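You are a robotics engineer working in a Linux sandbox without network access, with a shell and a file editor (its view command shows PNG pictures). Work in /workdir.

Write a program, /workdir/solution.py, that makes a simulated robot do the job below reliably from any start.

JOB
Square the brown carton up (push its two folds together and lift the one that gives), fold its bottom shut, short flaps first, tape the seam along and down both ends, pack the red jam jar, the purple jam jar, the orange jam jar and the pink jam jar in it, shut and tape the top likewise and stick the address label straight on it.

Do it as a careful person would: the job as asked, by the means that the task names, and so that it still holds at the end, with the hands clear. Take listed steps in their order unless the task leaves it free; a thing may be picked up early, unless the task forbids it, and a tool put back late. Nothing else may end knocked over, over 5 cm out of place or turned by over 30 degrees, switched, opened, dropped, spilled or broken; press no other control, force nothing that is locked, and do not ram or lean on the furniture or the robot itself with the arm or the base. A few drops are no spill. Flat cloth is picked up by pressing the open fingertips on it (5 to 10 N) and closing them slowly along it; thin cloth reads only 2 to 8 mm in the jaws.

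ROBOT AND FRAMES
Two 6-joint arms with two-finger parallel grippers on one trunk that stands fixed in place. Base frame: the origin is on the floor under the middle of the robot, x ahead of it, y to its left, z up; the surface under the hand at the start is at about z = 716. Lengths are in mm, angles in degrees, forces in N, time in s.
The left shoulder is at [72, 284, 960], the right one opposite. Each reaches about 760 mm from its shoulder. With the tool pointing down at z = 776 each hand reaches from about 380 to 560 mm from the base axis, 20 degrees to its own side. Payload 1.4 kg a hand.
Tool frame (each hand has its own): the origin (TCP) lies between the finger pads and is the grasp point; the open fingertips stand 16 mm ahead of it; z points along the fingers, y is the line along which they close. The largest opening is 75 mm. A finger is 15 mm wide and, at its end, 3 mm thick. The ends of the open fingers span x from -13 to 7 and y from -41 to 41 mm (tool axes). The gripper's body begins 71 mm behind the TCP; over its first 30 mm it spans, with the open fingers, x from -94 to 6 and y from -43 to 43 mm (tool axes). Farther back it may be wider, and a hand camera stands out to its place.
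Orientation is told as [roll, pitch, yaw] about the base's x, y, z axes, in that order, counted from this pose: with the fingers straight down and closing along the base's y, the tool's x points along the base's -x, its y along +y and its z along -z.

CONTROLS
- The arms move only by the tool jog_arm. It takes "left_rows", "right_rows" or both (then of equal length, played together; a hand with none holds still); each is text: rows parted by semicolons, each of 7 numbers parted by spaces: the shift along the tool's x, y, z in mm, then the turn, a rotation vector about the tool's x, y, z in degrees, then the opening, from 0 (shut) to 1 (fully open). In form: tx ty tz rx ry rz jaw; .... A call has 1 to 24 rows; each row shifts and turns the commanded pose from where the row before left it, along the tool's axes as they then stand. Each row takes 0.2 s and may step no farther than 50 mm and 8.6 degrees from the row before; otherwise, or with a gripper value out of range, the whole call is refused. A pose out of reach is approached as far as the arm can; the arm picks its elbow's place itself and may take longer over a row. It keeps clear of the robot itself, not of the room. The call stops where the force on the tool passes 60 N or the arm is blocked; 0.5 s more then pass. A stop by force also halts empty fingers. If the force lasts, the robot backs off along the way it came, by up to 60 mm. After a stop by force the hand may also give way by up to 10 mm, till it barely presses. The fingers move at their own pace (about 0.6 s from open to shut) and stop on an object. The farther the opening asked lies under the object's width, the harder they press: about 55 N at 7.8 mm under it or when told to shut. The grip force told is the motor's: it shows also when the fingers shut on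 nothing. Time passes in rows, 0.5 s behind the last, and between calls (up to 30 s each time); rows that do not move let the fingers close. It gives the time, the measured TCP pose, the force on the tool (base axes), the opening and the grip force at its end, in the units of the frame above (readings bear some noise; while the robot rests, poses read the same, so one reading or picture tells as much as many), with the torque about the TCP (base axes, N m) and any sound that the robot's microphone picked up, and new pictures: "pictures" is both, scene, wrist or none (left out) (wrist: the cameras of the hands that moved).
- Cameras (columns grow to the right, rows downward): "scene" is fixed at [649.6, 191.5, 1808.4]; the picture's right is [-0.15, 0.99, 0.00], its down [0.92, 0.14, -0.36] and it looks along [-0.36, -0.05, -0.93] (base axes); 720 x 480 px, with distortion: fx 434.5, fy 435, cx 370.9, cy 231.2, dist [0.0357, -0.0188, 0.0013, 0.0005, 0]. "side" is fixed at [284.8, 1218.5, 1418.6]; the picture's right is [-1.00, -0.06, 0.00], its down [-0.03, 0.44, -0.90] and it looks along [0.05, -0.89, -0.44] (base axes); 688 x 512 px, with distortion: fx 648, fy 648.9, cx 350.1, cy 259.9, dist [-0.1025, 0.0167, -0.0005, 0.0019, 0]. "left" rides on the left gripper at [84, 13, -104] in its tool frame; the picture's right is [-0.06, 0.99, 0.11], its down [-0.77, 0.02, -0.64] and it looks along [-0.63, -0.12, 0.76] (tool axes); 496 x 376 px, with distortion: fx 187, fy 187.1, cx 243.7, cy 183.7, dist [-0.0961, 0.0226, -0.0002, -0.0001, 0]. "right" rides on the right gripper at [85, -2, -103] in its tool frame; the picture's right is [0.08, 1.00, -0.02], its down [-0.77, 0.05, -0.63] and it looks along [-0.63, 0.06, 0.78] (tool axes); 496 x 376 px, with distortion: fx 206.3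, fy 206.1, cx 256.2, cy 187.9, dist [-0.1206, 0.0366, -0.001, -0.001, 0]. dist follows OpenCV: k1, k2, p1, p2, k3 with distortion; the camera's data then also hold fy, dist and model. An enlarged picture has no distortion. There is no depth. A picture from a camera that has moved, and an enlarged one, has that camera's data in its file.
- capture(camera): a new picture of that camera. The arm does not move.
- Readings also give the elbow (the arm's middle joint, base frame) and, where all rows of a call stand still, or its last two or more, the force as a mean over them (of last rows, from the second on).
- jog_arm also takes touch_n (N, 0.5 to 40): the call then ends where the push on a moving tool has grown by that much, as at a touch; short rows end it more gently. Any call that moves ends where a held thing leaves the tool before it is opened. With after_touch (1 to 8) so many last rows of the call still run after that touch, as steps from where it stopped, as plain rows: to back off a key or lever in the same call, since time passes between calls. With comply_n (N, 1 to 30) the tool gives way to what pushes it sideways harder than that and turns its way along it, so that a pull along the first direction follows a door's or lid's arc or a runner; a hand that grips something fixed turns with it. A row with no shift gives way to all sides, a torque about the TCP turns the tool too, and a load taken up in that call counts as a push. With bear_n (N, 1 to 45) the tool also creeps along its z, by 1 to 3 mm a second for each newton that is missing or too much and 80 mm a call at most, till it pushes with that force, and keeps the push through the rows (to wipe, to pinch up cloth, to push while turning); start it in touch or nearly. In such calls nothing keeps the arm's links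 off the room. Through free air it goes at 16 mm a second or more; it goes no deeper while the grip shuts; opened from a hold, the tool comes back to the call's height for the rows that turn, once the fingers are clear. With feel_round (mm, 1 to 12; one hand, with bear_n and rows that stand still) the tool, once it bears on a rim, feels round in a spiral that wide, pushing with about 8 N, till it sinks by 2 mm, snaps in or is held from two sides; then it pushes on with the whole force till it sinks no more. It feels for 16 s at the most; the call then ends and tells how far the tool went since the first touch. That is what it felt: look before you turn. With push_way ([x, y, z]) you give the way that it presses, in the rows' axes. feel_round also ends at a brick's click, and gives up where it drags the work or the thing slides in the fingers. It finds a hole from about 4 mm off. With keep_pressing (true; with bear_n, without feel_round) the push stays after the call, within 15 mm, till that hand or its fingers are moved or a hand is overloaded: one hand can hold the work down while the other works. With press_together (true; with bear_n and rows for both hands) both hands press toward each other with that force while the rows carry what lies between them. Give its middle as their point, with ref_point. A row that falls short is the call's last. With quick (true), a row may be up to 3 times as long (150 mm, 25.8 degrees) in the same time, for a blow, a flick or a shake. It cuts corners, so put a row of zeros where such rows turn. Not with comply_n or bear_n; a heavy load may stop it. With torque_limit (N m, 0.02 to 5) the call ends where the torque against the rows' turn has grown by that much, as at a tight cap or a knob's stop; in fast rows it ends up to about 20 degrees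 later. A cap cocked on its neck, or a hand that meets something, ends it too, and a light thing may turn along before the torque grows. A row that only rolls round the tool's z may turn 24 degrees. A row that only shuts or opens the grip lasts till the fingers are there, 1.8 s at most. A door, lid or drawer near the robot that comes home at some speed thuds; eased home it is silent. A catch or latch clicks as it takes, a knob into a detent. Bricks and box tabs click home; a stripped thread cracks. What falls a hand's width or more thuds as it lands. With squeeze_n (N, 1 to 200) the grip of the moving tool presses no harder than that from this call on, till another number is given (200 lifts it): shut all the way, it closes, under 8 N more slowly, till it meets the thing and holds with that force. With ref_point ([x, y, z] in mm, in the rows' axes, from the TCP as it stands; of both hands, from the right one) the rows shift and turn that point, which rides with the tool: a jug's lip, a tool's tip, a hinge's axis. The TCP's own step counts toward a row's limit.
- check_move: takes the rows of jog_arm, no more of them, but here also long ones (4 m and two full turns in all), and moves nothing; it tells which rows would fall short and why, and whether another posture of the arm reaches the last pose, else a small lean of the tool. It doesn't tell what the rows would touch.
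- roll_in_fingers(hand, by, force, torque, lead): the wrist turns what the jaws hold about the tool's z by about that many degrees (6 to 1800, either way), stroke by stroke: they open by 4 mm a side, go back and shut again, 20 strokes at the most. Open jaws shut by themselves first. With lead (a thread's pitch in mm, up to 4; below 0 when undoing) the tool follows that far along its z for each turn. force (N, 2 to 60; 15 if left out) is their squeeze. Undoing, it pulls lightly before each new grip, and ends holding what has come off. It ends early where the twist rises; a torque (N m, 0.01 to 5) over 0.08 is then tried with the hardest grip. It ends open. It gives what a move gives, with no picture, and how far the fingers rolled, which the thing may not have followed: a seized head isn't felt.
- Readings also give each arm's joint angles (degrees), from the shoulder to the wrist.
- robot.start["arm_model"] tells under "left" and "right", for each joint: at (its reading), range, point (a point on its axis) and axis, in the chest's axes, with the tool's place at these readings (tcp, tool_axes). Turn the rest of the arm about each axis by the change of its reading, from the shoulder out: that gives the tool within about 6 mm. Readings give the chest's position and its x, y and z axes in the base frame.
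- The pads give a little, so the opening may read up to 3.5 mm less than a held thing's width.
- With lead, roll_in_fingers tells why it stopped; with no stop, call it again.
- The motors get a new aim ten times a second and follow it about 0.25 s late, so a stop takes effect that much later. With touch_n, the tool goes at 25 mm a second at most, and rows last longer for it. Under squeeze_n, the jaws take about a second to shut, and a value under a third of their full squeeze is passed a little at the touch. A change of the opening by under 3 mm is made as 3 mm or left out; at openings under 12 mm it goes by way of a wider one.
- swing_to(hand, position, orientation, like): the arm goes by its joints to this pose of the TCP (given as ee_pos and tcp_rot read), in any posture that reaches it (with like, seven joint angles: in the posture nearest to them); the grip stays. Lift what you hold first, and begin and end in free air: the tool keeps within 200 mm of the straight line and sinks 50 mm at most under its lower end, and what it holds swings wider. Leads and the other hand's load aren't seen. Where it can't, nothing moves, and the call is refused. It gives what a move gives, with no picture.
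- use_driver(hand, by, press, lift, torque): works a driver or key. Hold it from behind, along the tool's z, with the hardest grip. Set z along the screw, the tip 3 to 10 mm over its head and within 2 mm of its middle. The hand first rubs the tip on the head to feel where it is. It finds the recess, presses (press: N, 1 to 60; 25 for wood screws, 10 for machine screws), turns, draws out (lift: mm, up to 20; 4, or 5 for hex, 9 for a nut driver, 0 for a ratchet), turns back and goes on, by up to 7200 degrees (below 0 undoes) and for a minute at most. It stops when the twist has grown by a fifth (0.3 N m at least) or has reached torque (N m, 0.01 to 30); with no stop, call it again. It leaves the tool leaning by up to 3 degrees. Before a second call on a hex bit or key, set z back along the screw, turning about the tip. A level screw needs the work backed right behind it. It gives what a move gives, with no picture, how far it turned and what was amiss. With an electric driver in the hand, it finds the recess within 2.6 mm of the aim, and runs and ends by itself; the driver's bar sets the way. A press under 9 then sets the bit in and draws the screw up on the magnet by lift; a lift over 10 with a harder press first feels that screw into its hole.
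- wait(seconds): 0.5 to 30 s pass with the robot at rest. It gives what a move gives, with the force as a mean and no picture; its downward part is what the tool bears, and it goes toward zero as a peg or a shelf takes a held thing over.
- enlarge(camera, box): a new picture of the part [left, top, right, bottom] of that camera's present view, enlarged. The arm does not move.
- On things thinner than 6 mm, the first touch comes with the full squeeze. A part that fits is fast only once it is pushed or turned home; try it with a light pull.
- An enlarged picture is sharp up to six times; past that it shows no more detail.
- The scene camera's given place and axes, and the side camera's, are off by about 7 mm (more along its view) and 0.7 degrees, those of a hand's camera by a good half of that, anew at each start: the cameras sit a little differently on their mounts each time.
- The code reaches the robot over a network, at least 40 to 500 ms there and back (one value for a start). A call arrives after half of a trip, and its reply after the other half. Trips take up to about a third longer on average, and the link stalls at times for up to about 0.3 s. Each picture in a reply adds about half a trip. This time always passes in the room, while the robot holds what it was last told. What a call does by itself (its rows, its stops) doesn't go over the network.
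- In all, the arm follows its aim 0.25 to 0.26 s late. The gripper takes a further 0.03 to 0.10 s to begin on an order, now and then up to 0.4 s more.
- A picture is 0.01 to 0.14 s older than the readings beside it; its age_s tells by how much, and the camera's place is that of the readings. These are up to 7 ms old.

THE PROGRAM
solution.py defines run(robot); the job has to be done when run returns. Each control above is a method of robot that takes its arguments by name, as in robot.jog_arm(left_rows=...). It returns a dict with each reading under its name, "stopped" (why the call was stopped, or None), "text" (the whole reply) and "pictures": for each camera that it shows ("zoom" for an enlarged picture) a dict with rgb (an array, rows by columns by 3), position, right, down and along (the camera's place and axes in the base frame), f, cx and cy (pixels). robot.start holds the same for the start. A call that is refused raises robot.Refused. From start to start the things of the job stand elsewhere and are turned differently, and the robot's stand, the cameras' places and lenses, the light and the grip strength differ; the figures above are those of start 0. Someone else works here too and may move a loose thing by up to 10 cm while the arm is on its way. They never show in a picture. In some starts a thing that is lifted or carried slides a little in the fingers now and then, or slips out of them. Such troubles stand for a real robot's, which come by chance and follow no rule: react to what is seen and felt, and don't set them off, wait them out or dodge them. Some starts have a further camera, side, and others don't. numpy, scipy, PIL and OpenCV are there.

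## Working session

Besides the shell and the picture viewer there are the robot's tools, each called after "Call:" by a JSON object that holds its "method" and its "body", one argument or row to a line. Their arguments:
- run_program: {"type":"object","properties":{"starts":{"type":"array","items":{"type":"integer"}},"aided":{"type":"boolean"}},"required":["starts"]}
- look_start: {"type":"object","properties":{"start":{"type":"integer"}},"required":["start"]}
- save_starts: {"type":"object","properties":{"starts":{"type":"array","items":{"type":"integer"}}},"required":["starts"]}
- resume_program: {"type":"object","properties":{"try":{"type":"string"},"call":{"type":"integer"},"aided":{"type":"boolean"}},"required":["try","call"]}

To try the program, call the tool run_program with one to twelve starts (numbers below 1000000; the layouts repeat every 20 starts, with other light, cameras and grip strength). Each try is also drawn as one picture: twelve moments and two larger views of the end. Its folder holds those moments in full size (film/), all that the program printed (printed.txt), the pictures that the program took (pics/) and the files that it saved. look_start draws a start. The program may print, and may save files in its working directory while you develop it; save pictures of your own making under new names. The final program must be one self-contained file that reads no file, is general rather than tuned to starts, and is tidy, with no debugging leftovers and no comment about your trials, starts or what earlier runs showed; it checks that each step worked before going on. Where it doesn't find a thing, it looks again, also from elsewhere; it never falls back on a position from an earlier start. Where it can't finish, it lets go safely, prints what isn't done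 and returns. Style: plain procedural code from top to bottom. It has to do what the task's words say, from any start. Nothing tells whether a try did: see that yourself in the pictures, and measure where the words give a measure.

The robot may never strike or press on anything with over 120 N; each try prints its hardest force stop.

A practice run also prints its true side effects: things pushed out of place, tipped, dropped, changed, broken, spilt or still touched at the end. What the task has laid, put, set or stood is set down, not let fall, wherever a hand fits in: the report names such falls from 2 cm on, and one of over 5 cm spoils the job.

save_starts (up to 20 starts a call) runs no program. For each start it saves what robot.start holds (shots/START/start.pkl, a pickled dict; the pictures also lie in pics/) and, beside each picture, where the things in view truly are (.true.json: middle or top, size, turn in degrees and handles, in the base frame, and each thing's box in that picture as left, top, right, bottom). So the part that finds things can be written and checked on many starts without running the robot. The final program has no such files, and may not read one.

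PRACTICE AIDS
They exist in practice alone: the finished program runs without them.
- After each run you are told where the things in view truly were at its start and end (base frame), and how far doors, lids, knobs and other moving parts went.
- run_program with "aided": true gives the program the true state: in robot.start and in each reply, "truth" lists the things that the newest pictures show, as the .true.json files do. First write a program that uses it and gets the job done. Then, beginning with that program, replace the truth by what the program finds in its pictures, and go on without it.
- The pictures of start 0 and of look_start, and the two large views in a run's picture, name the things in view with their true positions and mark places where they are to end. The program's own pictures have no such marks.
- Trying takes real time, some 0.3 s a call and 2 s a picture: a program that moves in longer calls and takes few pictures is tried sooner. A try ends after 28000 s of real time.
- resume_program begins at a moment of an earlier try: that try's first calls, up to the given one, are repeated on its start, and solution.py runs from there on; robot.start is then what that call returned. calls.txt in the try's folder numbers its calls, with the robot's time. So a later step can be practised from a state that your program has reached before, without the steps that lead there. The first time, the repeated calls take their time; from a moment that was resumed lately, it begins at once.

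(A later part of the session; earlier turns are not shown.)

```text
truly, at the end (base frame, mm): brown carton middle [449.0, -48.0, 766.0], turned -142.0 degrees; jam jar middle [413.0, 69.0, 759.0], turned 113.0 degrees; brown carton inside top [402.0, 12.0, 724.0], turned -142.0 degrees; jam jar middle [459.0, 16.0, 759.0], turned 160.0 degrees; jam jar middle [352.0, 6.0, 759.0], turned -97.0 degrees; jam jar middle [384.0, -41.0, 759.0], turned -67.0 degrees; address label middle [382.0, 33.0, 816.0], turned 129.0 degrees; hand towel middle [186.0, -833.0, 877.0], its own corners [[44.0, -1067.0, 877.0], [342.0, -1050.0, 877.0], [322.0, -608.0, 877.0], [24.0, -625.0, 877.0]], 100% lying open; soap bar drawer middle [213.0, -768.0, 771.0], slid to 0.0 (shut 0.0, open 270.0); jar tray middle [259.0, -417.0, 721.0], turned 173.0 degrees; label feeder middle [331.0, 419.0, 753.0], turned -88.0 degrees
truly, parts that move: brown carton left bottom flap turns from 90 (shut) to 0 (open) degrees: 0 at the start, -3.4 to 97.7 on the way, 89.7 at the end; brown carton right top flap turns from 90 (shut) to 0 (open) degrees: -0 at the start, -3.8 to 96 on the way, 89.7 at the end; brown carton front bottom flap turns from 90 (shut) to 0 (open) degrees: 0 at the start, -0.5 to 90.3 on the way, 90 at the end; brown carton back top flap turns from 90 (shut) to 0 (open) degrees: 0 at the start, -1.9 to 90.3 on the way, 90 at the end; brown carton left wall turns from 90 (shut) to 0 (open) degrees: 2 at the start, 2 to 135 on the way, 90.4 at the end; brown carton right wall turns from 90 (shut) to 0 (open) degrees: 2 at the start, 2 to 107 on the way, 90.4 at the end; soap bar drawer slides from 0 (shut) to 270 (open) mm: 0 at the start, 0 to 0 on the way, 0 at the end;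 moth block drawer slides from 0 (shut) to 270 (open) mm: 0 at the start, 0 to 0 on the way, 0 at the end
The carton is packed, taped and labelled.

start 190: the program ran to its end; ended at 1225 s after 580 calls; force stops 0; side effects: none; picture: runs/125_start190/film.png
truly, at the start (base frame, mm): brown carton middle [360.0, 188.0, 722.0], turned -88.0 degrees; jam jar middle [407.0, -265.0, 759.0], turned -36.0 degrees; brown carton inside top [318.0, 187.0, 799.0], turned -88.0 degrees; jam jar middle [459.0, -202.0, 759.0], turned -87.0 degrees; jam jar middle [336.0, -184.0, 759.0], turned -140.0 degrees; jam jar middle [422.0, -131.0, 759.0], turned 127.0 degrees; address label middle [370.0, 560.0, 796.0], turned -51.0 degrees; brown carton left wall middle [359.0, 214.0, 729.0], turned to 2.0 degrees (shut 90.0, open 0.0); brown carton left bottom flap middle [277.0, 210.0, 729.0], turned to 0.0 degrees (shut 90.0, open 0.0); brown carton front bottom flap middle [274.0, 185.0, 722.0], turned to 0.0 degrees (shut 90.0, open 0.0); brown carton left top flap middle [442.0, 217.0, 729.0], turned to 0.0 degrees (shut 90.0, open 0.0); brown carton front top flap middle [447.0, 192.0, 722.0], turned to 0.0 degrees (shut 90.0, open 0.0); hand towel middle [337.0, -679.0, 881.0], its own corners [[210.0, -920.0, 881.0], [507.0, -886.0, 881.0], [460.0, -446.0, 881.0], [163.0, -480.0, 881.0]], 100% lying open; brown carton back wall middle [366.0, 39.0, 731.0], turned to 178.0 degrees (shut 90.0, open 0.0); red tape gun middle [393.0, 394.0, 750.0], turned 1.0 degrees; brown carton back bottom flap middle [280.0, 35.0, 731.0], turned to 0.0 degrees (shut 90.0, open 0.0)
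truly, at the end (base frame, mm): brown carton middle [359.0, 143.0, 770.0], turned 42.0 degrees; jam jar middle [418.0, 141.0, 761.0], turned -100.0 degrees; brown carton inside top [410.0, 86.0, 728.0], turned 42.0 degrees; jam jar middle [462.0, 90.0, 761.0], turned 56.0 degrees; jam jar middle [352.0, 82.0, 761.0], turned 171.0 degrees; jam jar middle [395.0, 31.0, 761.0], turned -101.0 degrees; address label middle [386.0, 109.0, 821.0], turned 132.0 degrees; hand towel middle [337.0, -679.0, 881.0], its own corners [[210.0, -920.0, 881.0], [507.0, -886.0, 881.0], [460.0, -446.0, 881.0], [163.0, -480.0, 881.0]], 100% lying open; soap bar drawer middle [361.0, -612.0, 776.0], slid to 0.0 (shut 0.0, open 270.0); label feeder middle [390.0, 577.0, 758.0], turned -51.0 degrees
truly, parts that move: brown carton left wall turns from 90 (shut) to 0 (open) degrees: 2 at the start, 2 to 92.5 on the way, 91.7 at the end; brown carton left bottom flap turns from 90 (shut) to 0 (open) degrees: 0 at the start, -1 to 103.4 on the way, 89.7 at the end; brown carton front bottom flap turns from 90 (shut) to 0 (open) degrees: 0 at the start, -0.1 to 90.3 on the way, 90 at the end; brown carton left top flap turns from 90 (shut) to 0 (open) degrees: 0 at the start, -2.5 to 96.7 on the way, 89.9 at the end; brown carton front top flap turns from 90 (shut) to 0 (open) degrees: 0 at the start, 0 to 90.3 on the way, 90.2 at the end; brown carton back wall turns from 90 (shut) to 0 (open) degrees: 178 at the start, 45 to 178 on the way, 88.3 at the end; brown carton back bottom flap turns from 90 (shut) to 0 (open) degrees: 0 at the start, -75.3 to 90.3 on the way, 90 at the end; soap bar drawer slides from 0 (shut) to 270 (open) mm: 0 at the start, 0 to 0 on the way, 0 at the end
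The carton is packed, taped and labelled.

start 191: the program ran to its end; ended at 1686 s after 818 calls; force stops 0; side effects: none; picture: runs/125_start191/film.png
truly, at the start (base frame, mm): brown carton middle [348.0, 9.0, 730.0], turned -93.0 degrees; jam jar middle [367.0, -402.0, 765.0], turned 61.0 degrees; brown carton inside top [306.0, 11.0, 807.0], turned -93.0 degrees; jam jar middle [301.0, -464.0, 765.0], turned 128.0 degrees; jam jar middle [327.0, -524.0, 765.0], turned -150.0 degrees; jam jar middle [400.0, -490.0, 765.0], turned -28.0 degrees; address label middle [375.0, 349.0, 803.0], turned -93.0 degrees; label feeder middle [401.0, 348.0, 766.0], turned -93.0 degrees; red tape gun middle [370.0, 208.0, 757.0], turned -20.0 degrees; jar tray middle [350.0, -479.0, 734.0], turned -149.0 degrees; brown carton right wall middle [338.0, -166.0, 732.0], turned to 2.0 degrees (shut 90.0, open 0.0); brown carton right bottom flap middle [256.0, -162.0, 732.0], turned to -0.0 degrees (shut 90.0, open 0.0); brown carton back wall middle [340.0, -141.0, 739.0], turned to 178.0 degrees (shut 90.0, open 0.0); brown carton back bottom flap middle [253.0, -136.0, 739.0], turned to 0.0 degrees (shut 90.0, open 0.0); brown carton left bottom flap middle [267.0, 38.0, 736.0], turned to 0.0 degrees (shut 90.0, open 0.0); brown carton left wall middle [349.0, 34.0, 736.0], turned to 2.0 degrees (shut 90.0, open 0.0)
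truly, at the end (base frame, mm): brown carton middle [441.0, -107.0, 778.0], turned -139.0 degrees; jam jar middle [402.0, 5.0, 767.0], turned 24.0 degrees; brown carton inside top [390.0, -50.0, 736.0], turned -139.0 degrees; jam jar middle [447.0, -46.0, 767.0], turned -53.0 degrees; jam jar middle [332.0, -53.0, 767.0], turned 161.0 degrees; jam jar middle [381.0, -107.0, 767.0], turned 104.0 degrees; address label middle [375.0, 349.0, 803.0], turned -93.0 degrees; brown carton front top flap middle [421.0, -85.0, 850.0], turned to 51.7 degrees (shut 90.0, open 0.0); brown carton back top flap middle [359.0, -14.0, 850.0], turned to 51.7 degrees (shut 90.0, open 0.0); brown carton left top flap middle [438.0, -7.0, 824.0], turned to 87.1 degrees (shut 90.0, open 0.0); brown carton right top flap middle [342.0, -92.0, 824.0], turned to 87.1 degrees (shut 90.0, open 0.0); brown carton left wall middle [467.0, 18.0, 778.0], turned to 89.9 degrees (shut 90.0, open 0.0); brown carton back wall middle [340.0, 8.0, 778.0], turned to 90.1 degrees (shut 90.0, open 0.0); brown carton right wall middle [314.0, -117.0, 778.0], turned to 89.9 degrees (shut 90.0, open 0.0); brown carton left bottom flap middle [438.0, -8.0, 734.0], turned to 89.7 degrees (shut 90.0, open 0.0); brown carton front bottom flap middle [416.0, -79.0, 730.0], turned to 90.0 degrees (shut 90.0, open 0.0)
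truly, parts that move: brown carton right wall turns from 90 (shut) to 0 (open) degrees: 2 at the start, 2 to 107 on the way, 89.9 at the end; brown carton right bottom flap turns from 90 (shut) to 0 (open) degrees: -0 at the start, -0.4 to 97.8 on the way, 89.7 at the end; brown carton back wall turns from 90 (shut) to 0 (open) degrees: 178 at the start, 45 to 178 on the way, 90.1 at the end; brown carton back bottom flap turns from 90 (shut) to 0 (open) degrees: 0 at the start, -76.2 to 90.3 on the way, 90 at the end; brown carton left bottom flap turns from 90 (shut) to 0 (open) degrees: 0 at the start, -3.3 to 97.3 on the way, 89.7 at the end; brown carton left wall turns from 90 (shut) to 0 (open) degrees: 2 at the start, 2 to 135 on the way, 89.9 at the end; soap bar drawer slides from 0 (shut) to 270 (open) mm: 0 at the start, 0 to 0 on the way, 0 at the end; brown carton back top flap turns from 90 (shut) to 0 (open) degrees: 0 at the start, -0.6 to 90.3 on the way, 51.7 at the end
Could not shut and tape the bottom: the thing does not stay in its place.
Could not shut and tape the top: the thing does not stay in its place.
Could not shut and tape the top: the thing does not stay in its place.
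Could not shut and tape the top: the thing does not stay in its place.
Could not shut and tape the top: the thing does not stay in its place.
Could not shut and tape the top: the thing does not stay in its place.
Not done: shut and tape the top, put the tape gun back, lay the label on, press the label down.

start 193: the program ran to its end; ended at 1425 s after 739 calls; force stops 0; side effects: none; picture: runs/125_start193/film.png
truly, at the start (base frame, mm): brown carton middle [337.0, 91.0, 714.0], turned -99.0 degrees; jam jar middle [455.0, -335.0, 751.0], turned 73.0 degrees; brown carton inside top [295.0, 97.0, 790.0], turned -99.0 degrees; jam jar middle [413.0, -236.0, 751.0], turned 63.0 degrees; jam jar middle [391.0, -371.0, 751.0], turned 72.0 degrees; jam jar middle [347.0, -274.0, 751.0], turned -46.0 degrees; address label middle [362.0, 433.0, 787.0], turned -83.0 degrees; jar tray middle [402.0, -309.0, 718.0], turned 113.0 degrees; brown carton left bottom flap middle [259.0, 129.0, 720.0], turned to 0.0 degrees (shut 90.0, open 0.0); brown carton front bottom flap middle [252.0, 104.0, 714.0], turned to 0.0 degrees (shut 90.0, open 0.0); brown carton back bottom flap middle [228.0, -44.0, 723.0], turned to 0.0 degrees (shut 90.0, open 0.0); brown carton left wall middle [341.0, 115.0, 720.0], turned to 2.0 degrees (shut 90.0, open 0.0); brown carton back wall middle [313.0, -57.0, 723.0], turned to 178.0 degrees (shut 90.0, open 0.0); brown carton right top flap middle [390.0, -95.0, 716.0], turned to -0.0 degrees (shut 90.0, open 0.0); brown carton right wall middle [309.0, -82.0, 716.0], turned to 2.0 degrees (shut 90.0, open 0.0); brown carton back top flap middle [398.0, -71.0, 723.0], turned to 0.0 degrees (shut 90.0, open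 0.0)
truly, at the end (base frame, mm): brown carton middle [349.0, 80.0, 762.0], turned 38.0 degrees; jam jar middle [414.0, 76.0, 753.0], turned 21.0 degrees; brown carton inside top [396.0, 19.0, 720.0], turned 38.0 degrees; jam jar middle [455.0, 23.0, 753.0], turned -169.0 degrees; jam jar middle [343.0, 17.0, 753.0], turned 19.0 degrees; jam jar middle [383.0, -34.0, 753.0], turned 82.0 degrees; address label middle [371.0, 36.0, 812.0], turned 126.0 degrees; hand towel middle [179.0, -790.0, 873.0], its own corners [[31.0, -1019.0, 873.0], [330.0, -1011.0, 873.0], [322.0, -569.0, 873.0], [23.0, -577.0, 873.0]], 100% lying open; soap bar drawer middle [209.0, -726.0, 767.0], slid to 0.0 (shut 0.0, open 270.0); red tape gun middle [197.0, 524.0, 741.0], turned -44.0 degrees; label feeder middle [387.0, 459.0, 749.0], turned -77.0 degrees
truly, parts that move: brown carton left bottom flap turns from 90 (shut) to 0 (open) degrees: 0 at the start, -1.7 to 111.6 on the way, 89.7 at the end; brown carton front bottom flap turns from 90 (shut) to 0 (open) degrees: 0 at the start, -5.1 to 90.3 on the way, 90 at the end; brown carton back bottom flap turns from 90 (shut) to 0 (open) degrees: 0 at the start, -76.9 to 90.3 on the way, 90 at the end; brown carton left wall turns from 90 (shut) to 0 (open) degrees: 2 at the start, 2 to 97.6 on the way, 87.4 at the end; brown carton back wall turns from 90 (shut) to 0 (open) degrees: 178 at the start, 54.2 to 178 on the way, 92.6 at the end; brown carton right top flap turns from 90 (shut) to 0 (open) degrees: -0 at the start, -4.1 to 100.5 on the way, 89.8 at the end; brown carton right wall turns from 90 (shut) to 0 (open) degrees: 2 at the start, 2 to 125.8 on the way, 87.4 at the end; brown carton back top flap turns from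 90 (shut) to 0 (open) degrees: 0 at the start, -0.9 to 90.3 on the way, 90.1 at the end
Could not shut and tape the bottom: the flap does not fold.
Could not put the tape gun back: row 1 (row 1: the arm would meet the robot's body; short by 27.0 mm and 0.0 degrees).
Could not put the tape gun back: row 1 (row 1: the arm would meet the robot's body; short by 24.0 mm and 0.0 degrees).
Could not put the tape gun back: row 1 (row 1: the arm would meet the robot's body; short by 28.0 mm and 0.0 degrees).
Could not put the tape gun back: row 1 (row 1: the arm would meet the robot's body; short by 27.0 mm and 0.0 degrees).
Could not put the tape gun back: row 1 (row 1: the arm would meet the robot's body; short by 27.0 mm and 0.0 degrees).
Not done: put the tape gun back.

start 183: the program ran to its end; ended at 1242 s after 595 calls; force stops 0; side effects: none; picture: runs/125_start183/film.png
truly, at the start (base frame, mm): brown carton middle [342.0, 13.0, 728.0], turned -113.0 degrees; jam jar middle [354.0, -365.0, 765.0], turned 19.0 degrees; brown carton inside top [303.0, 30.0, 805.0], turned -113.0 degrees; jam jar middle [258.0, -346.0, 765.0], turned 100.0 degrees; jam jar middle [233.0, -450.0, 765.0], turned -85.0 degrees; jam jar middle [310.0, -450.0, 765.0], turned -69.0 degrees; address label middle [369.0, 368.0, 802.0], turned -103.0 degrees; label feeder middle [394.0, 362.0, 764.0], turned -103.0 degrees; red tape gun middle [347.0, 216.0, 755.0], turned -2.0 degrees; brown carton back top flap middle [361.0, -159.0, 737.0], turned to 0.0 degrees (shut 90.0, open 0.0); jar tray middle [278.0, -410.0, 733.0], turned -106.0 degrees; brown carton back wall middle [282.0, -125.0, 737.0], turned to 178.0 degrees (shut 90.0, open 0.0); brown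 carton back bottom flap middle [203.0, -90.0, 737.0], turned to 0.0 degrees (shut 90.0, open 0.0); brown carton left bottom flap middle [276.0, 69.0, 735.0], turned to 0.0 degrees (shut 90.0, open 0.0); brown carton front bottom flap middle [263.0, 47.0, 728.0], turned to 0.0 degrees (shut 90.0, open 0.0); brown carton left wall middle [352.0, 36.0, 735.0], turned to 2.0 degrees (shut 90.0, open 0.0)
truly, at the end (base frame, mm): brown carton middle [450.0, -92.0, 776.0], turned -142.0 degrees; jam jar middle [417.0, 24.0, 767.0], turned -35.0 degrees; brown carton inside top [403.0, -31.0, 734.0], turned -142.0 degrees; jam jar middle [461.0, -31.0, 767.0], turned -72.0 degrees; jam jar middle [346.0, -31.0, 767.0], turned -137.0 degrees; jam jar middle [390.0, -87.0, 767.0], turned 58.0 degrees; address label middle [393.0, -8.0, 826.0], turned 129.0 degrees; hand towel middle [150.0, -846.0, 887.0], its own corners [[-3.0, -1072.0, 887.0], [296.0, -1070.0, 887.0], [296.0, -628.0, 887.0], [-2.0, -630.0, 887.0]], 100% lying open; soap bar drawer middle [180.0, -783.0, 782.0], slid to 0.0 (shut 0.0, open 270.0); jar tray middle [278.0, -410.0, 733.0], turned -106.0 degrees
truly, parts that move: brown carton back top flap turns from 90 (shut) to 0 (open) degrees: 0 at the start, -0.8 to 90.3 on the way, 90.1 at the end; brown carton back wall turns from 90 (shut) to 0 (open) degrees: 178 at the start, 45 to 178 on the way, 89.5 at the end; brown carton back bottom flap turns from 90 (shut) to 0 (open) degrees: 0 at the start, -69.1 to 90.3 on the way, 90 at the end; brown carton left bottom flap turns from 90 (shut) to 0 (open) degrees: 0 at the start, -3.2 to 100.3 on the way, 89.7 at the end; brown carton front bottom flap turns from 90 (shut) to 0 (open) degrees: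 0 at the start, -0.1 to 90.3 on the way, 90 at the end; brown carton left wall turns from 90 (shut) to 0 (open) degrees: 2 at the start, 2 to 135 on the way, 90.5 at the end; soap bar drawer slides from 0 (shut) to 270 (open) mm: 0 at the start, 0 to 0 on the way, 0 at the end; moth block drawer slides from 0 (shut) to 270 (open) mm: 0 at the start, 0 to 0 on the way, 0 at the end
The carton is packed, taped and labelled.

start 192: the program ran to its end; ended at 1323 s after 665 calls; force stops 0; side effects: none; picture: runs/125_start192/film.png
truly, at the start (base frame, mm): brown carton middle [437.0, -86.0, 714.0], turned -87.0 degrees; jam jar middle [433.0, -513.0, 749.0], turned -130.0 degrees; brown carton inside top [395.0, -88.0, 791.0], turned -87.0 degrees; jam jar middle [431.0, -449.0, 749.0], turned 111.0 degrees; jam jar middle [372.0, -431.0, 749.0], turned -137.0 degrees; jam jar middle [351.0, -510.0, 749.0], turned 84.0 degrees; address label middle [445.0, 341.0, 787.0], turned -98.0 degrees; label feeder middle [471.0, 337.0, 750.0], turned -98.0 degrees; jar tray middle [390.0, -479.0, 718.0], turned -93.0 degrees; brown carton right bottom flap middle [364.0, -265.0, 717.0], turned to -0.0 degrees (shut 90.0, open 0.0); brown carton back bottom flap middle [358.0, -240.0, 723.0], turned to 0.0 degrees (shut 90.0, open 0.0); brown carton right wall middle [446.0, -261.0, 717.0], turned to 2.0 degrees (shut 90.0, open 0.0); red tape gun middle [473.0, 167.0, 741.0], turned -3.0 degrees; brown carton back wall middle [445.0, -236.0, 723.0], turned to 178.0 degrees (shut 90.0, open 0.0); brown carton right top flap middle [528.0, -256.0, 717.0], turned to -0.0 degrees (shut 90.0, open 0.0); brown carton back top flap middle [531.0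, -231.0, 723.0], turned to 0.0 degrees (shut 90.0, open 0.0)
truly, at the end (base frame, mm): brown carton middle [453.0, -108.0, 762.0], turned -154.0 degrees; jam jar middle [444.0, 9.0, 751.0], turned -134.0 degrees; brown carton inside top [419.0, -39.0, 720.0], turned -154.0 degrees; jam jar middle [473.0, -52.0, 751.0], turned -133.0 degrees; jam jar middle [363.0, -26.0, 751.0], turned 135.0 degrees; jam jar middle [394.0, -93.0, 751.0], turned -160.0 degrees; address label middle [400.0, -18.0, 813.0], turned 115.0 degrees; hand towel middle [260.0, -885.0, 873.0], its own corners [[100.0, -1107.0, 873.0], [399.0, -1114.0, 873.0], [413.0, -671.0, 873.0], [114.0, -664.0, 873.0]], 100% lying open; soap bar drawer middle [292.0, -822.0, 768.0], slid to 0.0 (shut 0.0, open 270.0)
truly, parts that move: brown carton right bottom flap turns from 90 (shut) to 0 (open) degrees: -0 at the start, -0.2 to 99 on the way, 89.7 at the end; brown carton back bottom flap turns from 90 (shut) to 0 (open) degrees: 0 at the start, -79.3 to 90.3 on the way, 90 at the end; brown carton right wall turns from 90 (shut) to 0 (open) degrees: 2 at the start, 2 to 135 on the way, 88.2 at the end; brown carton back wall turns from 90 (shut) to 0 (open) degrees: 178 at the start, 45 to 178 on the way, 91.8 at the end; brown carton right top flap turns from 90 (shut) to 0 (open) degrees: -0 at the start, -1.5 to 102.9 on the way, 89.8 at the end; brown carton back top flap turns from 90 (shut) to 0 (open) degrees: 0 at the start, -1.1 to 90.3 on the way, 90.1 at the end; soap bar drawer slides from 0 (shut) to 270 (open) mm: 0 at the start, 0 to 0 on the way, 0 at the end; brown carton left bottom flap turns from 90 (shut) to 0 (open) degrees: 0 at the start, -3.3 to 99.5 on the way, 89.7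 at the end
Could not lay the tape gun ready: stopped in row 5 (left hand): the held thing left the tool; the commanded pose is now the measured one.
The carton is packed, taped and labelled.
```

```bash
cd /workdir && ls && wc -l src/*.py && tail -n 80 runs/125_start191/log.txt | cut -c1-220
```

```text
__pycache__
dev
fin
mk
out
pics
runs
shots
solution.py
src
start0
v
   202 src/a_arm.py
   325 src/b_motion.py
   475 src/c_vision.py
   171 src/d_survey.py
   144 src/e_plan.py
   175 src/f_square.py
   403 src/g_fold.py
   313 src/h_tape.py
   186 src/i_pack.py
   124 src/j_label.py
   122 src/k_job.py
  2640 total
[623] gun (545.3,446.6,-52.6) 0.57 0.64 0.60
[628] gun (548.6,450.6,-60.3) 0.74 0.92 0.22
[628] TROUBLE the thing does not stay in its place shut_and_tape:2557 tape_seam:2118 take_gun:1971 approach:1258
[629]    ~lean l 11
[634]    renew l 19 (-0.1,-0.0,-0.0) (-0.2,0.2,-0.1)
[637] see 3 (339,8,778) y41 t90 r0 sk90 (90,90,90,90)(52,56,51,54) (0.75,0.87) sd0.5 
[640] see 3 (339,8,778) y41 t90 r0 sk90 (90,90,90,90)(52,59,51,54) (0.87,0.79,0.80,0.88,0.79,0.75,0.56,0.58,0.75,0.56,0.79,0.70,0.72,0.79,0.70,0.87,0.79,0.80,0.88,0.79,0.75,0.69,0.70,0.75,0.68) sd0.5 
[643] see 3 (339,8,778) y41 t90 r0 sk90 (90,90,90,90)(52,88,51,88) (0.87,0.84,0.83,0.87,0.92,0.86,0.83,0.78,0.82,0.91,0.86,0.83,0.82,0.86,0.90,0.87,0.83,0.83,0.86,0.91,0.90,0.87,0.85,0.90,0.94) sd0.5 
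[646] see 3 (339,8,778) y41 t90 r0 sk90 (90,90,90,90)(52,88,51,88) (0.95,0.82,0.83,0.95,0.87,0.71,0.58,0.62,0.71,0.62,0.85,0.73,0.75,0.85,0.77,0.95,0.81,0.83,0.95,0.87,0.85,0.73,0.75,0.86,0.77) sd0.5 
[648]    renew r 16 (-0.2,-1.2,1.8) (-0.1,0.0,-0.0)
[650] gun (548.6,450.6,-60.3) 0.74 0.92 0.23
[652] gun (548.5,450.6,-60.3) 0.74 0.92 0.22
[652] gun off (-3,-1,-0)
[656] see 3 (340,8,778) y41 t90 r0 sk90 (90,90,90,90)(51,88,51,88) (0.96) sd0.5 
[660] see 3 (340,9,779) y41 t89 r0 sk90 (90,90,90,90)(52,88,50,88) (0.99) sd0.7 
[662] flat (3,-0,1)
[664] see 2 (342,9,779) y41 t89 r0 sk90 (90,90,90,90)(52,90,90,90) (0.98) sd0.9 
[667]   fold 88 F4.0 lag 0 F(-0,-0,-4) F(1,1,-14)
[670] see 1 (339,8,779) y41 t90 r0 sk90 (90,90,90,90)(90,90,90,90) (1.00) sd1.5 
[672] seam -2 1
[673] @ held L(337,12,174) F(-1,1,1) g0 R(403,-24,102) F(0,1,-15) g0
[674] see 1 (339,7,779) y41 t90 r0 sk89 (90,90,90,90)(90,90,90,90) (0.99) sd1.3 
[677] gun (544.7,445.9,-51.4) 0.56 0.64 0.78
[682] gun (548.5,450.6,-60.3) 0.74 0.94 0.22
[685] gun (544.6,445.7,-51.1) 0.56 0.65 0.95
[690] gun (548.5,450.6,-60.3) 0.74 0.92 0.23
[690] TROUBLE the thing does not stay in its place shut_and_tape:2557 tape_seam:2118 take_gun:1971 approach:1258
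[691]    ~lean l 11
[696]    renew l 19 (-0.0,-0.1,-0.1) (-0.1,0.2,-0.0)
[699] see 3 (339,8,778) y41 t90 r0 sk90 (90,90,90,90)(52,56,52,54) (0.74,0.87) sd0.5 
[702] see 3 (339,8,778) y41 t90 r0 sk90 (90,90,90,90)(51,60,52,54) (0.88,0.78,0.81,0.88,0.80,0.64,0.57,0.59,0.64,0.57,0.79,0.70,0.73,0.79,0.71,0.88,0.78,0.81,0.88,0.80,0.77,0.68,0.70,0.77,0.68) sd0.5 
[705] see 3 (339,8,778) y41 t90 r0 sk90 (90,90,90,90)(51,88,52,88) (0.87,0.84,0.84,0.87,0.92,0.83,0.83,0.83,0.82,0.87,0.86,0.81,0.82,0.85,0.90,0.86,0.83,0.82,0.86,0.91,0.90,0.87,0.86,0.90,0.95) sd0.5 
[708] see 3 (339,8,778) y41 t90 r0 sk90 (90,90,90,90)(51,88,52,88) (0.94,0.80,0.82,0.94,0.86,0.82,0.58,0.63,0.82,0.63,0.85,0.72,0.75,0.85,0.77,0.94,0.80,0.82,0.94,0.86,0.86,0.72,0.75,0.86,0.77) sd0.5 
[711] gun (548.6,450.6,-60.3) 0.74 0.92 0.22
[713] gun (548.5,450.6,-60.3) 0.74 0.92 0.22
[713] gun off (-3,-1,-0)
[715]    renew r 16 (-0.2,0.7,-0.2) (-0.0,-0.1,0.1)
[718] see 3 (339,7,778) y41 t90 r0 sk90 (90,90,90,90)(51,88,51,88) (0.96) sd0.5 
[722] see 3 (340,8,779) y41 t89 r0 sk90 (90,90,90,90)(52,88,50,88) (0.98) sd0.7 
[724] flat (4,1,2)
[726] see 2 (342,9,779) y41 t89 r0 sk90 (90,90,90,90)(52,90,90,90) (0.95) sd0.9 
[729]   fold 88 F4.0 lag -0 F(-0,-1,-4) F(1,1,-14)
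[732] see 1 (339,8,779) y41 t90 r0 sk90 (90,90,90,90)(90,90,90,90) (0.98) sd1.5 
[734] seam -2 1
[735] @ held L(336,12,174) F(-0,0,0) g0 R(403,-24,102) F(0,1,-16) g0
[736] see 1 (338,7,779) y41 t90 r0 sk89 (90,90,90,90)(90,90,90,90) (1.00) sd1.3 
[739] gun (544.6,445.7,-51.1) 0.56 0.63 0.79
[744] gun (548.6,450.6,-60.3) 0.74 0.92 0.21
[747] gun (545.1,446.4,-52.3) 0.56 0.64 0.60
[752] gun (548.5,450.6,-60.3) 0.74 0.92 0.23
[752] TROUBLE the thing does not stay in its place shut_and_tape:2557 tape_seam:2118 take_gun:1971 approach:1258
[753]    ~lean l 11
[758]    renew l 19 (-0.1,-0.1,-0.4) (-0.0,-0.0,-0.1)
[761] see 3 (339,7,779) y41 t90 r0 sk90 (90,90,90,90)(51,56,51,53) (0.75,0.87) sd0.5 
[764] see 3 (339,7,778) y41 t90 r0 sk90 (90,90,90,90)(51,59,51,54) (0.86,0.78,0.81,0.87,0.79,0.63,0.56,0.59,0.63,0.56,0.78,0.70,0.73,0.78,0.71,0.86,0.78,0.81,0.87,0.79,0.74,0.67,0.70,0.74,0.67) sd0.5 
[767] see 3 (339,7,778) y41 t90 r0 sk90 (90,90,90,90)(51,88,51,88) (0.87,0.84,0.83,0.87,0.92,0.86,0.82,0.82,0.86,0.91,0.86,0.82,0.82,0.86,0.90,0.86,0.82,0.83,0.86,0.91,0.90,0.86,0.86,0.90,0.95) sd0.5 
[770] see 3 (339,7,778) y41 t89 r0 sk90 (90,90,90,90)(51,88,51,88) (0.94,0.81,0.84,0.94,0.87,0.80,0.59,0.63,0.80,0.62,0.84,0.73,0.76,0.84,0.77,0.94,0.81,0.84,0.94,0.87,0.85,0.73,0.76,0.85,0.78) sd0.5 
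[773] gun (548.5,450.6,-60.3) 0.74 0.92 0.21
[775] gun (548.5,450.6,-60.3) 0.74 0.94 0.23
[775] gun off (-3,-1,-0)
[779] see 3 (340,8,778) y41 t90 r0 sk90 (90,90,90,90)(51,88,51,88) (0.95) sd0.5 
[781]    renew r 16 (0.9,1.0,1.0) (-0.0,-0.0,-0.0)
[784] see 3 (340,9,779) y41 t89 r0 sk90 (90,90,90,90)(52,88,50,88) (0.97) sd0.7 
[786] flat (3,0,2)
[788] see 2 (342,9,779) y41 t89 r0 sk90 (90,90,90,90)(52,90,90,90) (0.97) sd0.9 
[791]   fold 88 F4.0 lag -0 F(-0,-0,-4) F(1,1,-14)
[794] see 1 (339,8,779) y41 t90 r0 sk90 (90,90,90,90)(90,90,90,90) (0.98) sd1.5 
[796] seam -2 1
[797] @ held L(336,13,173) F(-0,0,1) g0 R(403,-23,102) F(0,1,-16) g0
[798] see 1 (338,7,779) y41 t90 r0 sk89 (90,90,90,90)(90,90,90,90) (1.00) sd1.3 
[801] gun (545.2,446.5,-52.4) 0.57 0.66 0.95
[806] gun (548.5,450.6,-60.3) 0.74 0.92 0.22
[809] gun (545.0,446.3,-52.0) 0.59 0.66 0.80
[814] gun (548.5,450.6,-60.3) 0.74 0.92 0.22
[814] TROUBLE the thing does not stay in its place shut_and_tape:2557 tape_seam:2118 take_gun:1971 approach:1258
[815]    ~lean l 12
[818] ===== 12 put the tape gun back 2606
[818] ===== 13 lay the label on 2606
[818] ===== 14 press the label down 2606
[818] ===== NOT DONE 2606
```

```bash
cd /workdir && cat src/e_plan.py src/k_job.py
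```

```text
# ---------------------------------------------------------------- holds, and places that leave room for them

def hold(hand, point, R, jaw=0.0, push=0 * UP, at=FINGERTIP):
    """What a hand is to do, told in the axes of the thing that it works on."""
    return hand, point, R, jaw, push, at


def shifted(holds, by, back=0.0):
    """Holds moved aside and drawn back along the fingers, without their push."""
    return [hold(hand, point + by - back * R[:, 2], R, jaw, at=at) for hand, point, R, jaw, _, at in holds]


def with_jaw(holds, jaw):
    return [(*one[:3], jaw, *one[4:]) for one in holds]


def opposed(left, right, squeeze):
    """Two holds that also squeeze along the level line between them."""
    line = unit((right[1] - left[1]) * (1, 1, 0)) * squeeze
    return [(*one[:4], one[4] + side * line, one[5]) for one, side in ((left, 1), (right, -1))]


ROOM = (0 * X, np.eye(3))


def moved(frame, holds):
    """Holds on a thing, told in the axes in which its frame is."""
    origin, A = frame
    return [(hand, origin + A @ point, A @ R, jaw, A @ push, at) for hand, point, R, jaw, push, at in holds]


def waypoints(frame, holds):
    ways = {}
    for one in moved(frame, holds):
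        ways.setdefault(one[0], []).append(tip(*one))
    return ways


def reach(robot, frame, holds, **options):
    """Swings the hands to a hold each."""
    swing(robot, **{hand: way[0] for hand, way in waypoints(frame, holds).items()}, **options)


def work(robot, frame, *stages, step=12.0, **options):
    """Moves the hands through their holds, stage by stage."""
    move(robot, **waypoints(frame, sum(stages, [])), step=step, **options)


def lag_of(frame, one):
    """How far a hand has yet to go to a hold."""
    return one[1] - (fingertip(one[0], one[5]) - frame[0]) @ frame[1]


def home_in(robot, frame, holds, touch=0 * X, step=8.0, **options):
    """Moves a hand through holds and on, till it has made up its lag behind the last one.
    Gives the frame, moved to where the hand met the thing in the direction of a touch."""
    hand, point, R, jaw, push, at = holds[-1]
    work(robot, frame, holds, step=step, **options)
    lead = 0 * X
    for _ in range(4):
        lag = lag_of(frame, holds[-1])
        met = touch * (lag @ touch)
        log("   lag", fm(lag))  #DEV
        if norm(lag) > 45:
            break
        if norm(lag - met) < 6:
            return frame[0] - frame[1] @ met, frame[1]
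        lead = lead + 0.8 * (lag - met)
        work(robot, frame, [hold(hand, point + lead, R, jaw, push, at)], step=step)
    if norm(lag - met) > 15:
        raise Trouble("the hand is held back")
    return frame[0] - frame[1] @ met, frame[1]


def approach(robot, frame, holds, locate):
    """Brings the hands near a thing and looks again from there, till it has stayed where it was. Gives its frame."""
    for _ in range(4):
        reach(robot, frame, holds)
        before, frame = frame, locate(robot)
        if norm(frame[0] - before[0]) < 10 and norm(rotvec(before[1].T @ frame[1])) < 6:
            reach(robot, frame, holds)
            return frame
    raise Trouble("the thing does not stay in its place")


def take_up(frame, holds, spheres, weight=0.0, middle=FINGERTIP):
    """Notes what a hand has taken with a hold: its balls and middle in the tool's axes, and where it can be put back."""
    hand = holds[0][0]
    S["load"][hand], S["taken"][hand] = (spheres, weight * UP, middle), moved(frame, holds)


def let_loose(hand):
    S["load"][hand] = EMPTY
    S["taken"].pop(hand, None)


def sweep(first, last, step=8):
    return np.linspace(first, last, 2 + int(abs(last - first) / step))


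def grid(*ranges):
    return np.stack(np.meshgrid(*ranges, indexing="ij"), axis=-1).reshape(-1, len(ranges)).astype(float)


def placed(places, local):
    """Balls given in a thing's own axes, for each x, y and yaw of it on the table."""
    return carried(places * (1, 1, 0) + UP * S["table"], about(2, places[..., 2]), local)


def best_place(places, bulk, stages, but=(), cost=0.0, leeway=15):
    """The place of a thing that leaves most room round its bulk and for the hands at the stages of a step, and that room.
    Degrees to a joint's limit count like millimetres. Hands that may lean have some leeway at the beam."""
    A, spheres = about(2, places[:, 2]), placed(places, bulk)

    def postures(hand, point, R, jaw, push, at):
        q = joints(hand, places * (1, 1, 0) + UP * S["table"] + A @ (point - R @ at), A @ R)
        return hand, q, q + give(hand, q, push * UP, at), jaw

    stages = [[postures(*one) for one in stage] for stage in stages]
    least = np.vstack([room(spheres, None, but)[1:], (on_map(S["on table"], spheres) + 6 * bulk[:, 2]).min(axis=1),
                       *[slack(q).min(axis=1) + 20 for stage in stages for _, _, q, _ in stage]]).min(axis=0).clip(None, 30)
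    checked = np.zeros(len(places), bool)
    while not checked[best := (least - cost).argmax()]:
        some = np.argsort(np.where(checked, np.inf, cost - least))[:60]
        checked[some] = True
        for stage in stages:
            arms, asked = [balls(hand, q[some], jaw) for hand, q, _, jaw in stage], [(hand, q[some], jaw) for hand, _, q, jaw in stage]
            gaps = [room(arm, None, but)[2:] for arm in arms] + [box_gap(balls(*one), *beam(one[0])) + leeway for one in asked]
            gaps += [balls_gap(*arms) + 14, arms_gap(asked)] if len(arms) == 2 else []
            least[some] = np.vstack([least[some], *gaps]).min(axis=0)
    return places[best], least[best]


def ease(holds, but=("carton",)):
    """The least room that holds, told in the room's axes, leave the hands."""
    arms = [(hand, joints(hand, point - R @ at, R), jaw) for hand, point, R, jaw, _, at in holds]
    return min(min(slack(q).min() + 20, room(balls(hand, q, jaw), hand, but)[1:].min() + 10) for hand, q, jaw in arms)


def easiest(options, stages_of, enough=25, but=("carton",)):
    """The first option whose stages leave the hands enough room, or else most."""
    return max(options, key=lambda option: min(ease(sum(stages_of(option), []), but), enough))


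# ---------------------------------------------------------------- the job

def look_round(robot):
    """Finds all things, and chooses where the carton is to stand and the gun to lie in the meantime."""
    get_to_know_arms(robot)
    take_stock(robot)
    note_carton(S["carton"])
    S["spot"] = work_spot()
    S["park"] = gun_park()
    log("spot", fm(S["spot"]), "park", fm(S["park"]))  #DEV
    S["gun's home"] = S["gun"]


def ready_gun(robot):
    """Lays the gun out of the work's way, and so that it can be taken for taping."""
    if S["failures"]:
        right_gun(robot)
        if gun_lies_at(robot, S["park"]):
            return
    middle, A = gun_frame(S["gun"])
    nose_inward = A[:, 0] @ (middle - BASE["left"]) < 0
    take_gun(robot, nose_inward)
    lay_gun(robot, nose_inward, S["park"])


def shut_and_tape(robot):
    tried = S["failures"] > 0
    S["taped"] = tried and S["taped"]
    if tried:
        see_flaps(robot)
        ready_gun(robot)
    if not S["taped"]:
        set_right(robot)
        if (tried or flap([LEFT, RIGHT]).max() > 4) and flap([FAR, NEAR]).min() < 8 and flap([LEFT, RIGHT]).min() > -20:
            spread_long_flaps(robot)
        fold_flaps(robot)
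        tape_seam(robot)
    S["taped"] = is_shut(robot)
    if not S["taped"]:
        raise Trouble("the flaps are not shut")


def ready_carton(robot):
    set_right(robot)
    open_wide(robot)


def return_gun(robot):
    home = S["gun's home"]
    if S["failures"]:
        ready_gun(robot)
    take_gun(robot, False)
    lay_gun(robot, False, home + min(short_of_room(home), 35) * X)
    if not gun_lies_at(robot, home):
        raise Trouble("the tape gun is not back in its place")


def clear_hand(robot, hand):
    """Eases the hands off what they press on. Then one of them puts back what it carries and draws away."""
    move(robot, *[(*pose(one), None) for one in HANDS], or_less=True)
    if S["load"][hand][1].any() and opening(hand) < 8:
        let_loose(hand)
    if hand in S["taken"]:
        work(robot, ROOM, [hold(hand, fingertip(hand) + 60 * UP, pose(hand)[1])], or_less=True)
        reach(robot, ROOM, shifted(S["taken"][hand], 40 * UP), step=22)
        work(robot, ROOM, S["taken"][hand], step=8, or_less=True)
        let_loose(hand)
    free = [hold(hand, fingertip(hand), pose(hand)[1], min(opening(hand) / 75 + 0.25, 1.0))]
    work(robot, ROOM, free, free, free, *[shifted(free, from_beam(hand) + rise * UP, 30) for rise in (40, 100)], or_less=True)


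def let_go(robot):
    for hand in sorted(HANDS, key=lambda hand: hand in S["taken"]):
        for _ in range(2):
            try:
                clear_hand(robot, hand)
                break
            except (Trouble, robot.Refused) as trouble:
                print("The %s hand could not be cleared: %s." % (hand, trouble))


STEPS = [("find the things", look_round),
         ("lay the tape gun ready", ready_gun),
         ("square the carton up", square_up),
         ("stand the carton up", stand_up),
         ("shut and tape the bottom", shut_and_tape),
         ("turn the carton over", turn_over),
         ("set the carton ready", ready_carton),
         *[("pack the %s jam jar" % colour, lambda robot, colour=colour: pack_jar(robot, colour)) for colour in JAMS],
         ("shut and tape the top", shut_and_tape),
         ("put the tape gun back", return_gun),
         ("lay the label on", lay_label),
         ("press the label down", press_label)]


def attempt(robot, name, step):
    """Tries a step a few times, letting go after each failure. Tells whether it was done."""
    for failures in range(5):
        S["failures"] = failures
        try:
            step(robot)
            return True
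        except (Trouble, robot.Refused) as trouble:
            print("Could not %s: %s." % (name, trouble))
            log("TROUBLE", trouble, where(trouble))  #DEV
            let_go(robot)
    return False


def run(robot):
    robot = begin(robot)  #DEV
    wake(robot)
    undone, stuck = [], False
    for name, step in STEPS:
        log("=====", STEPS.index((name, step)), name, round(time.time() - DEV["t0"]))  #DEV
        if stuck or not attempt(robot, name, step):
            undone.append(name)
            stuck |= step is not return_gun
    print("Not done: %s." % ", ".join(undone) if undone else "The carton is packed, taped and labelled.")
    log("===== NOT DONE" if undone else "===== ALL DONE", round(time.time() - DEV["t0"]))  #DEV
```

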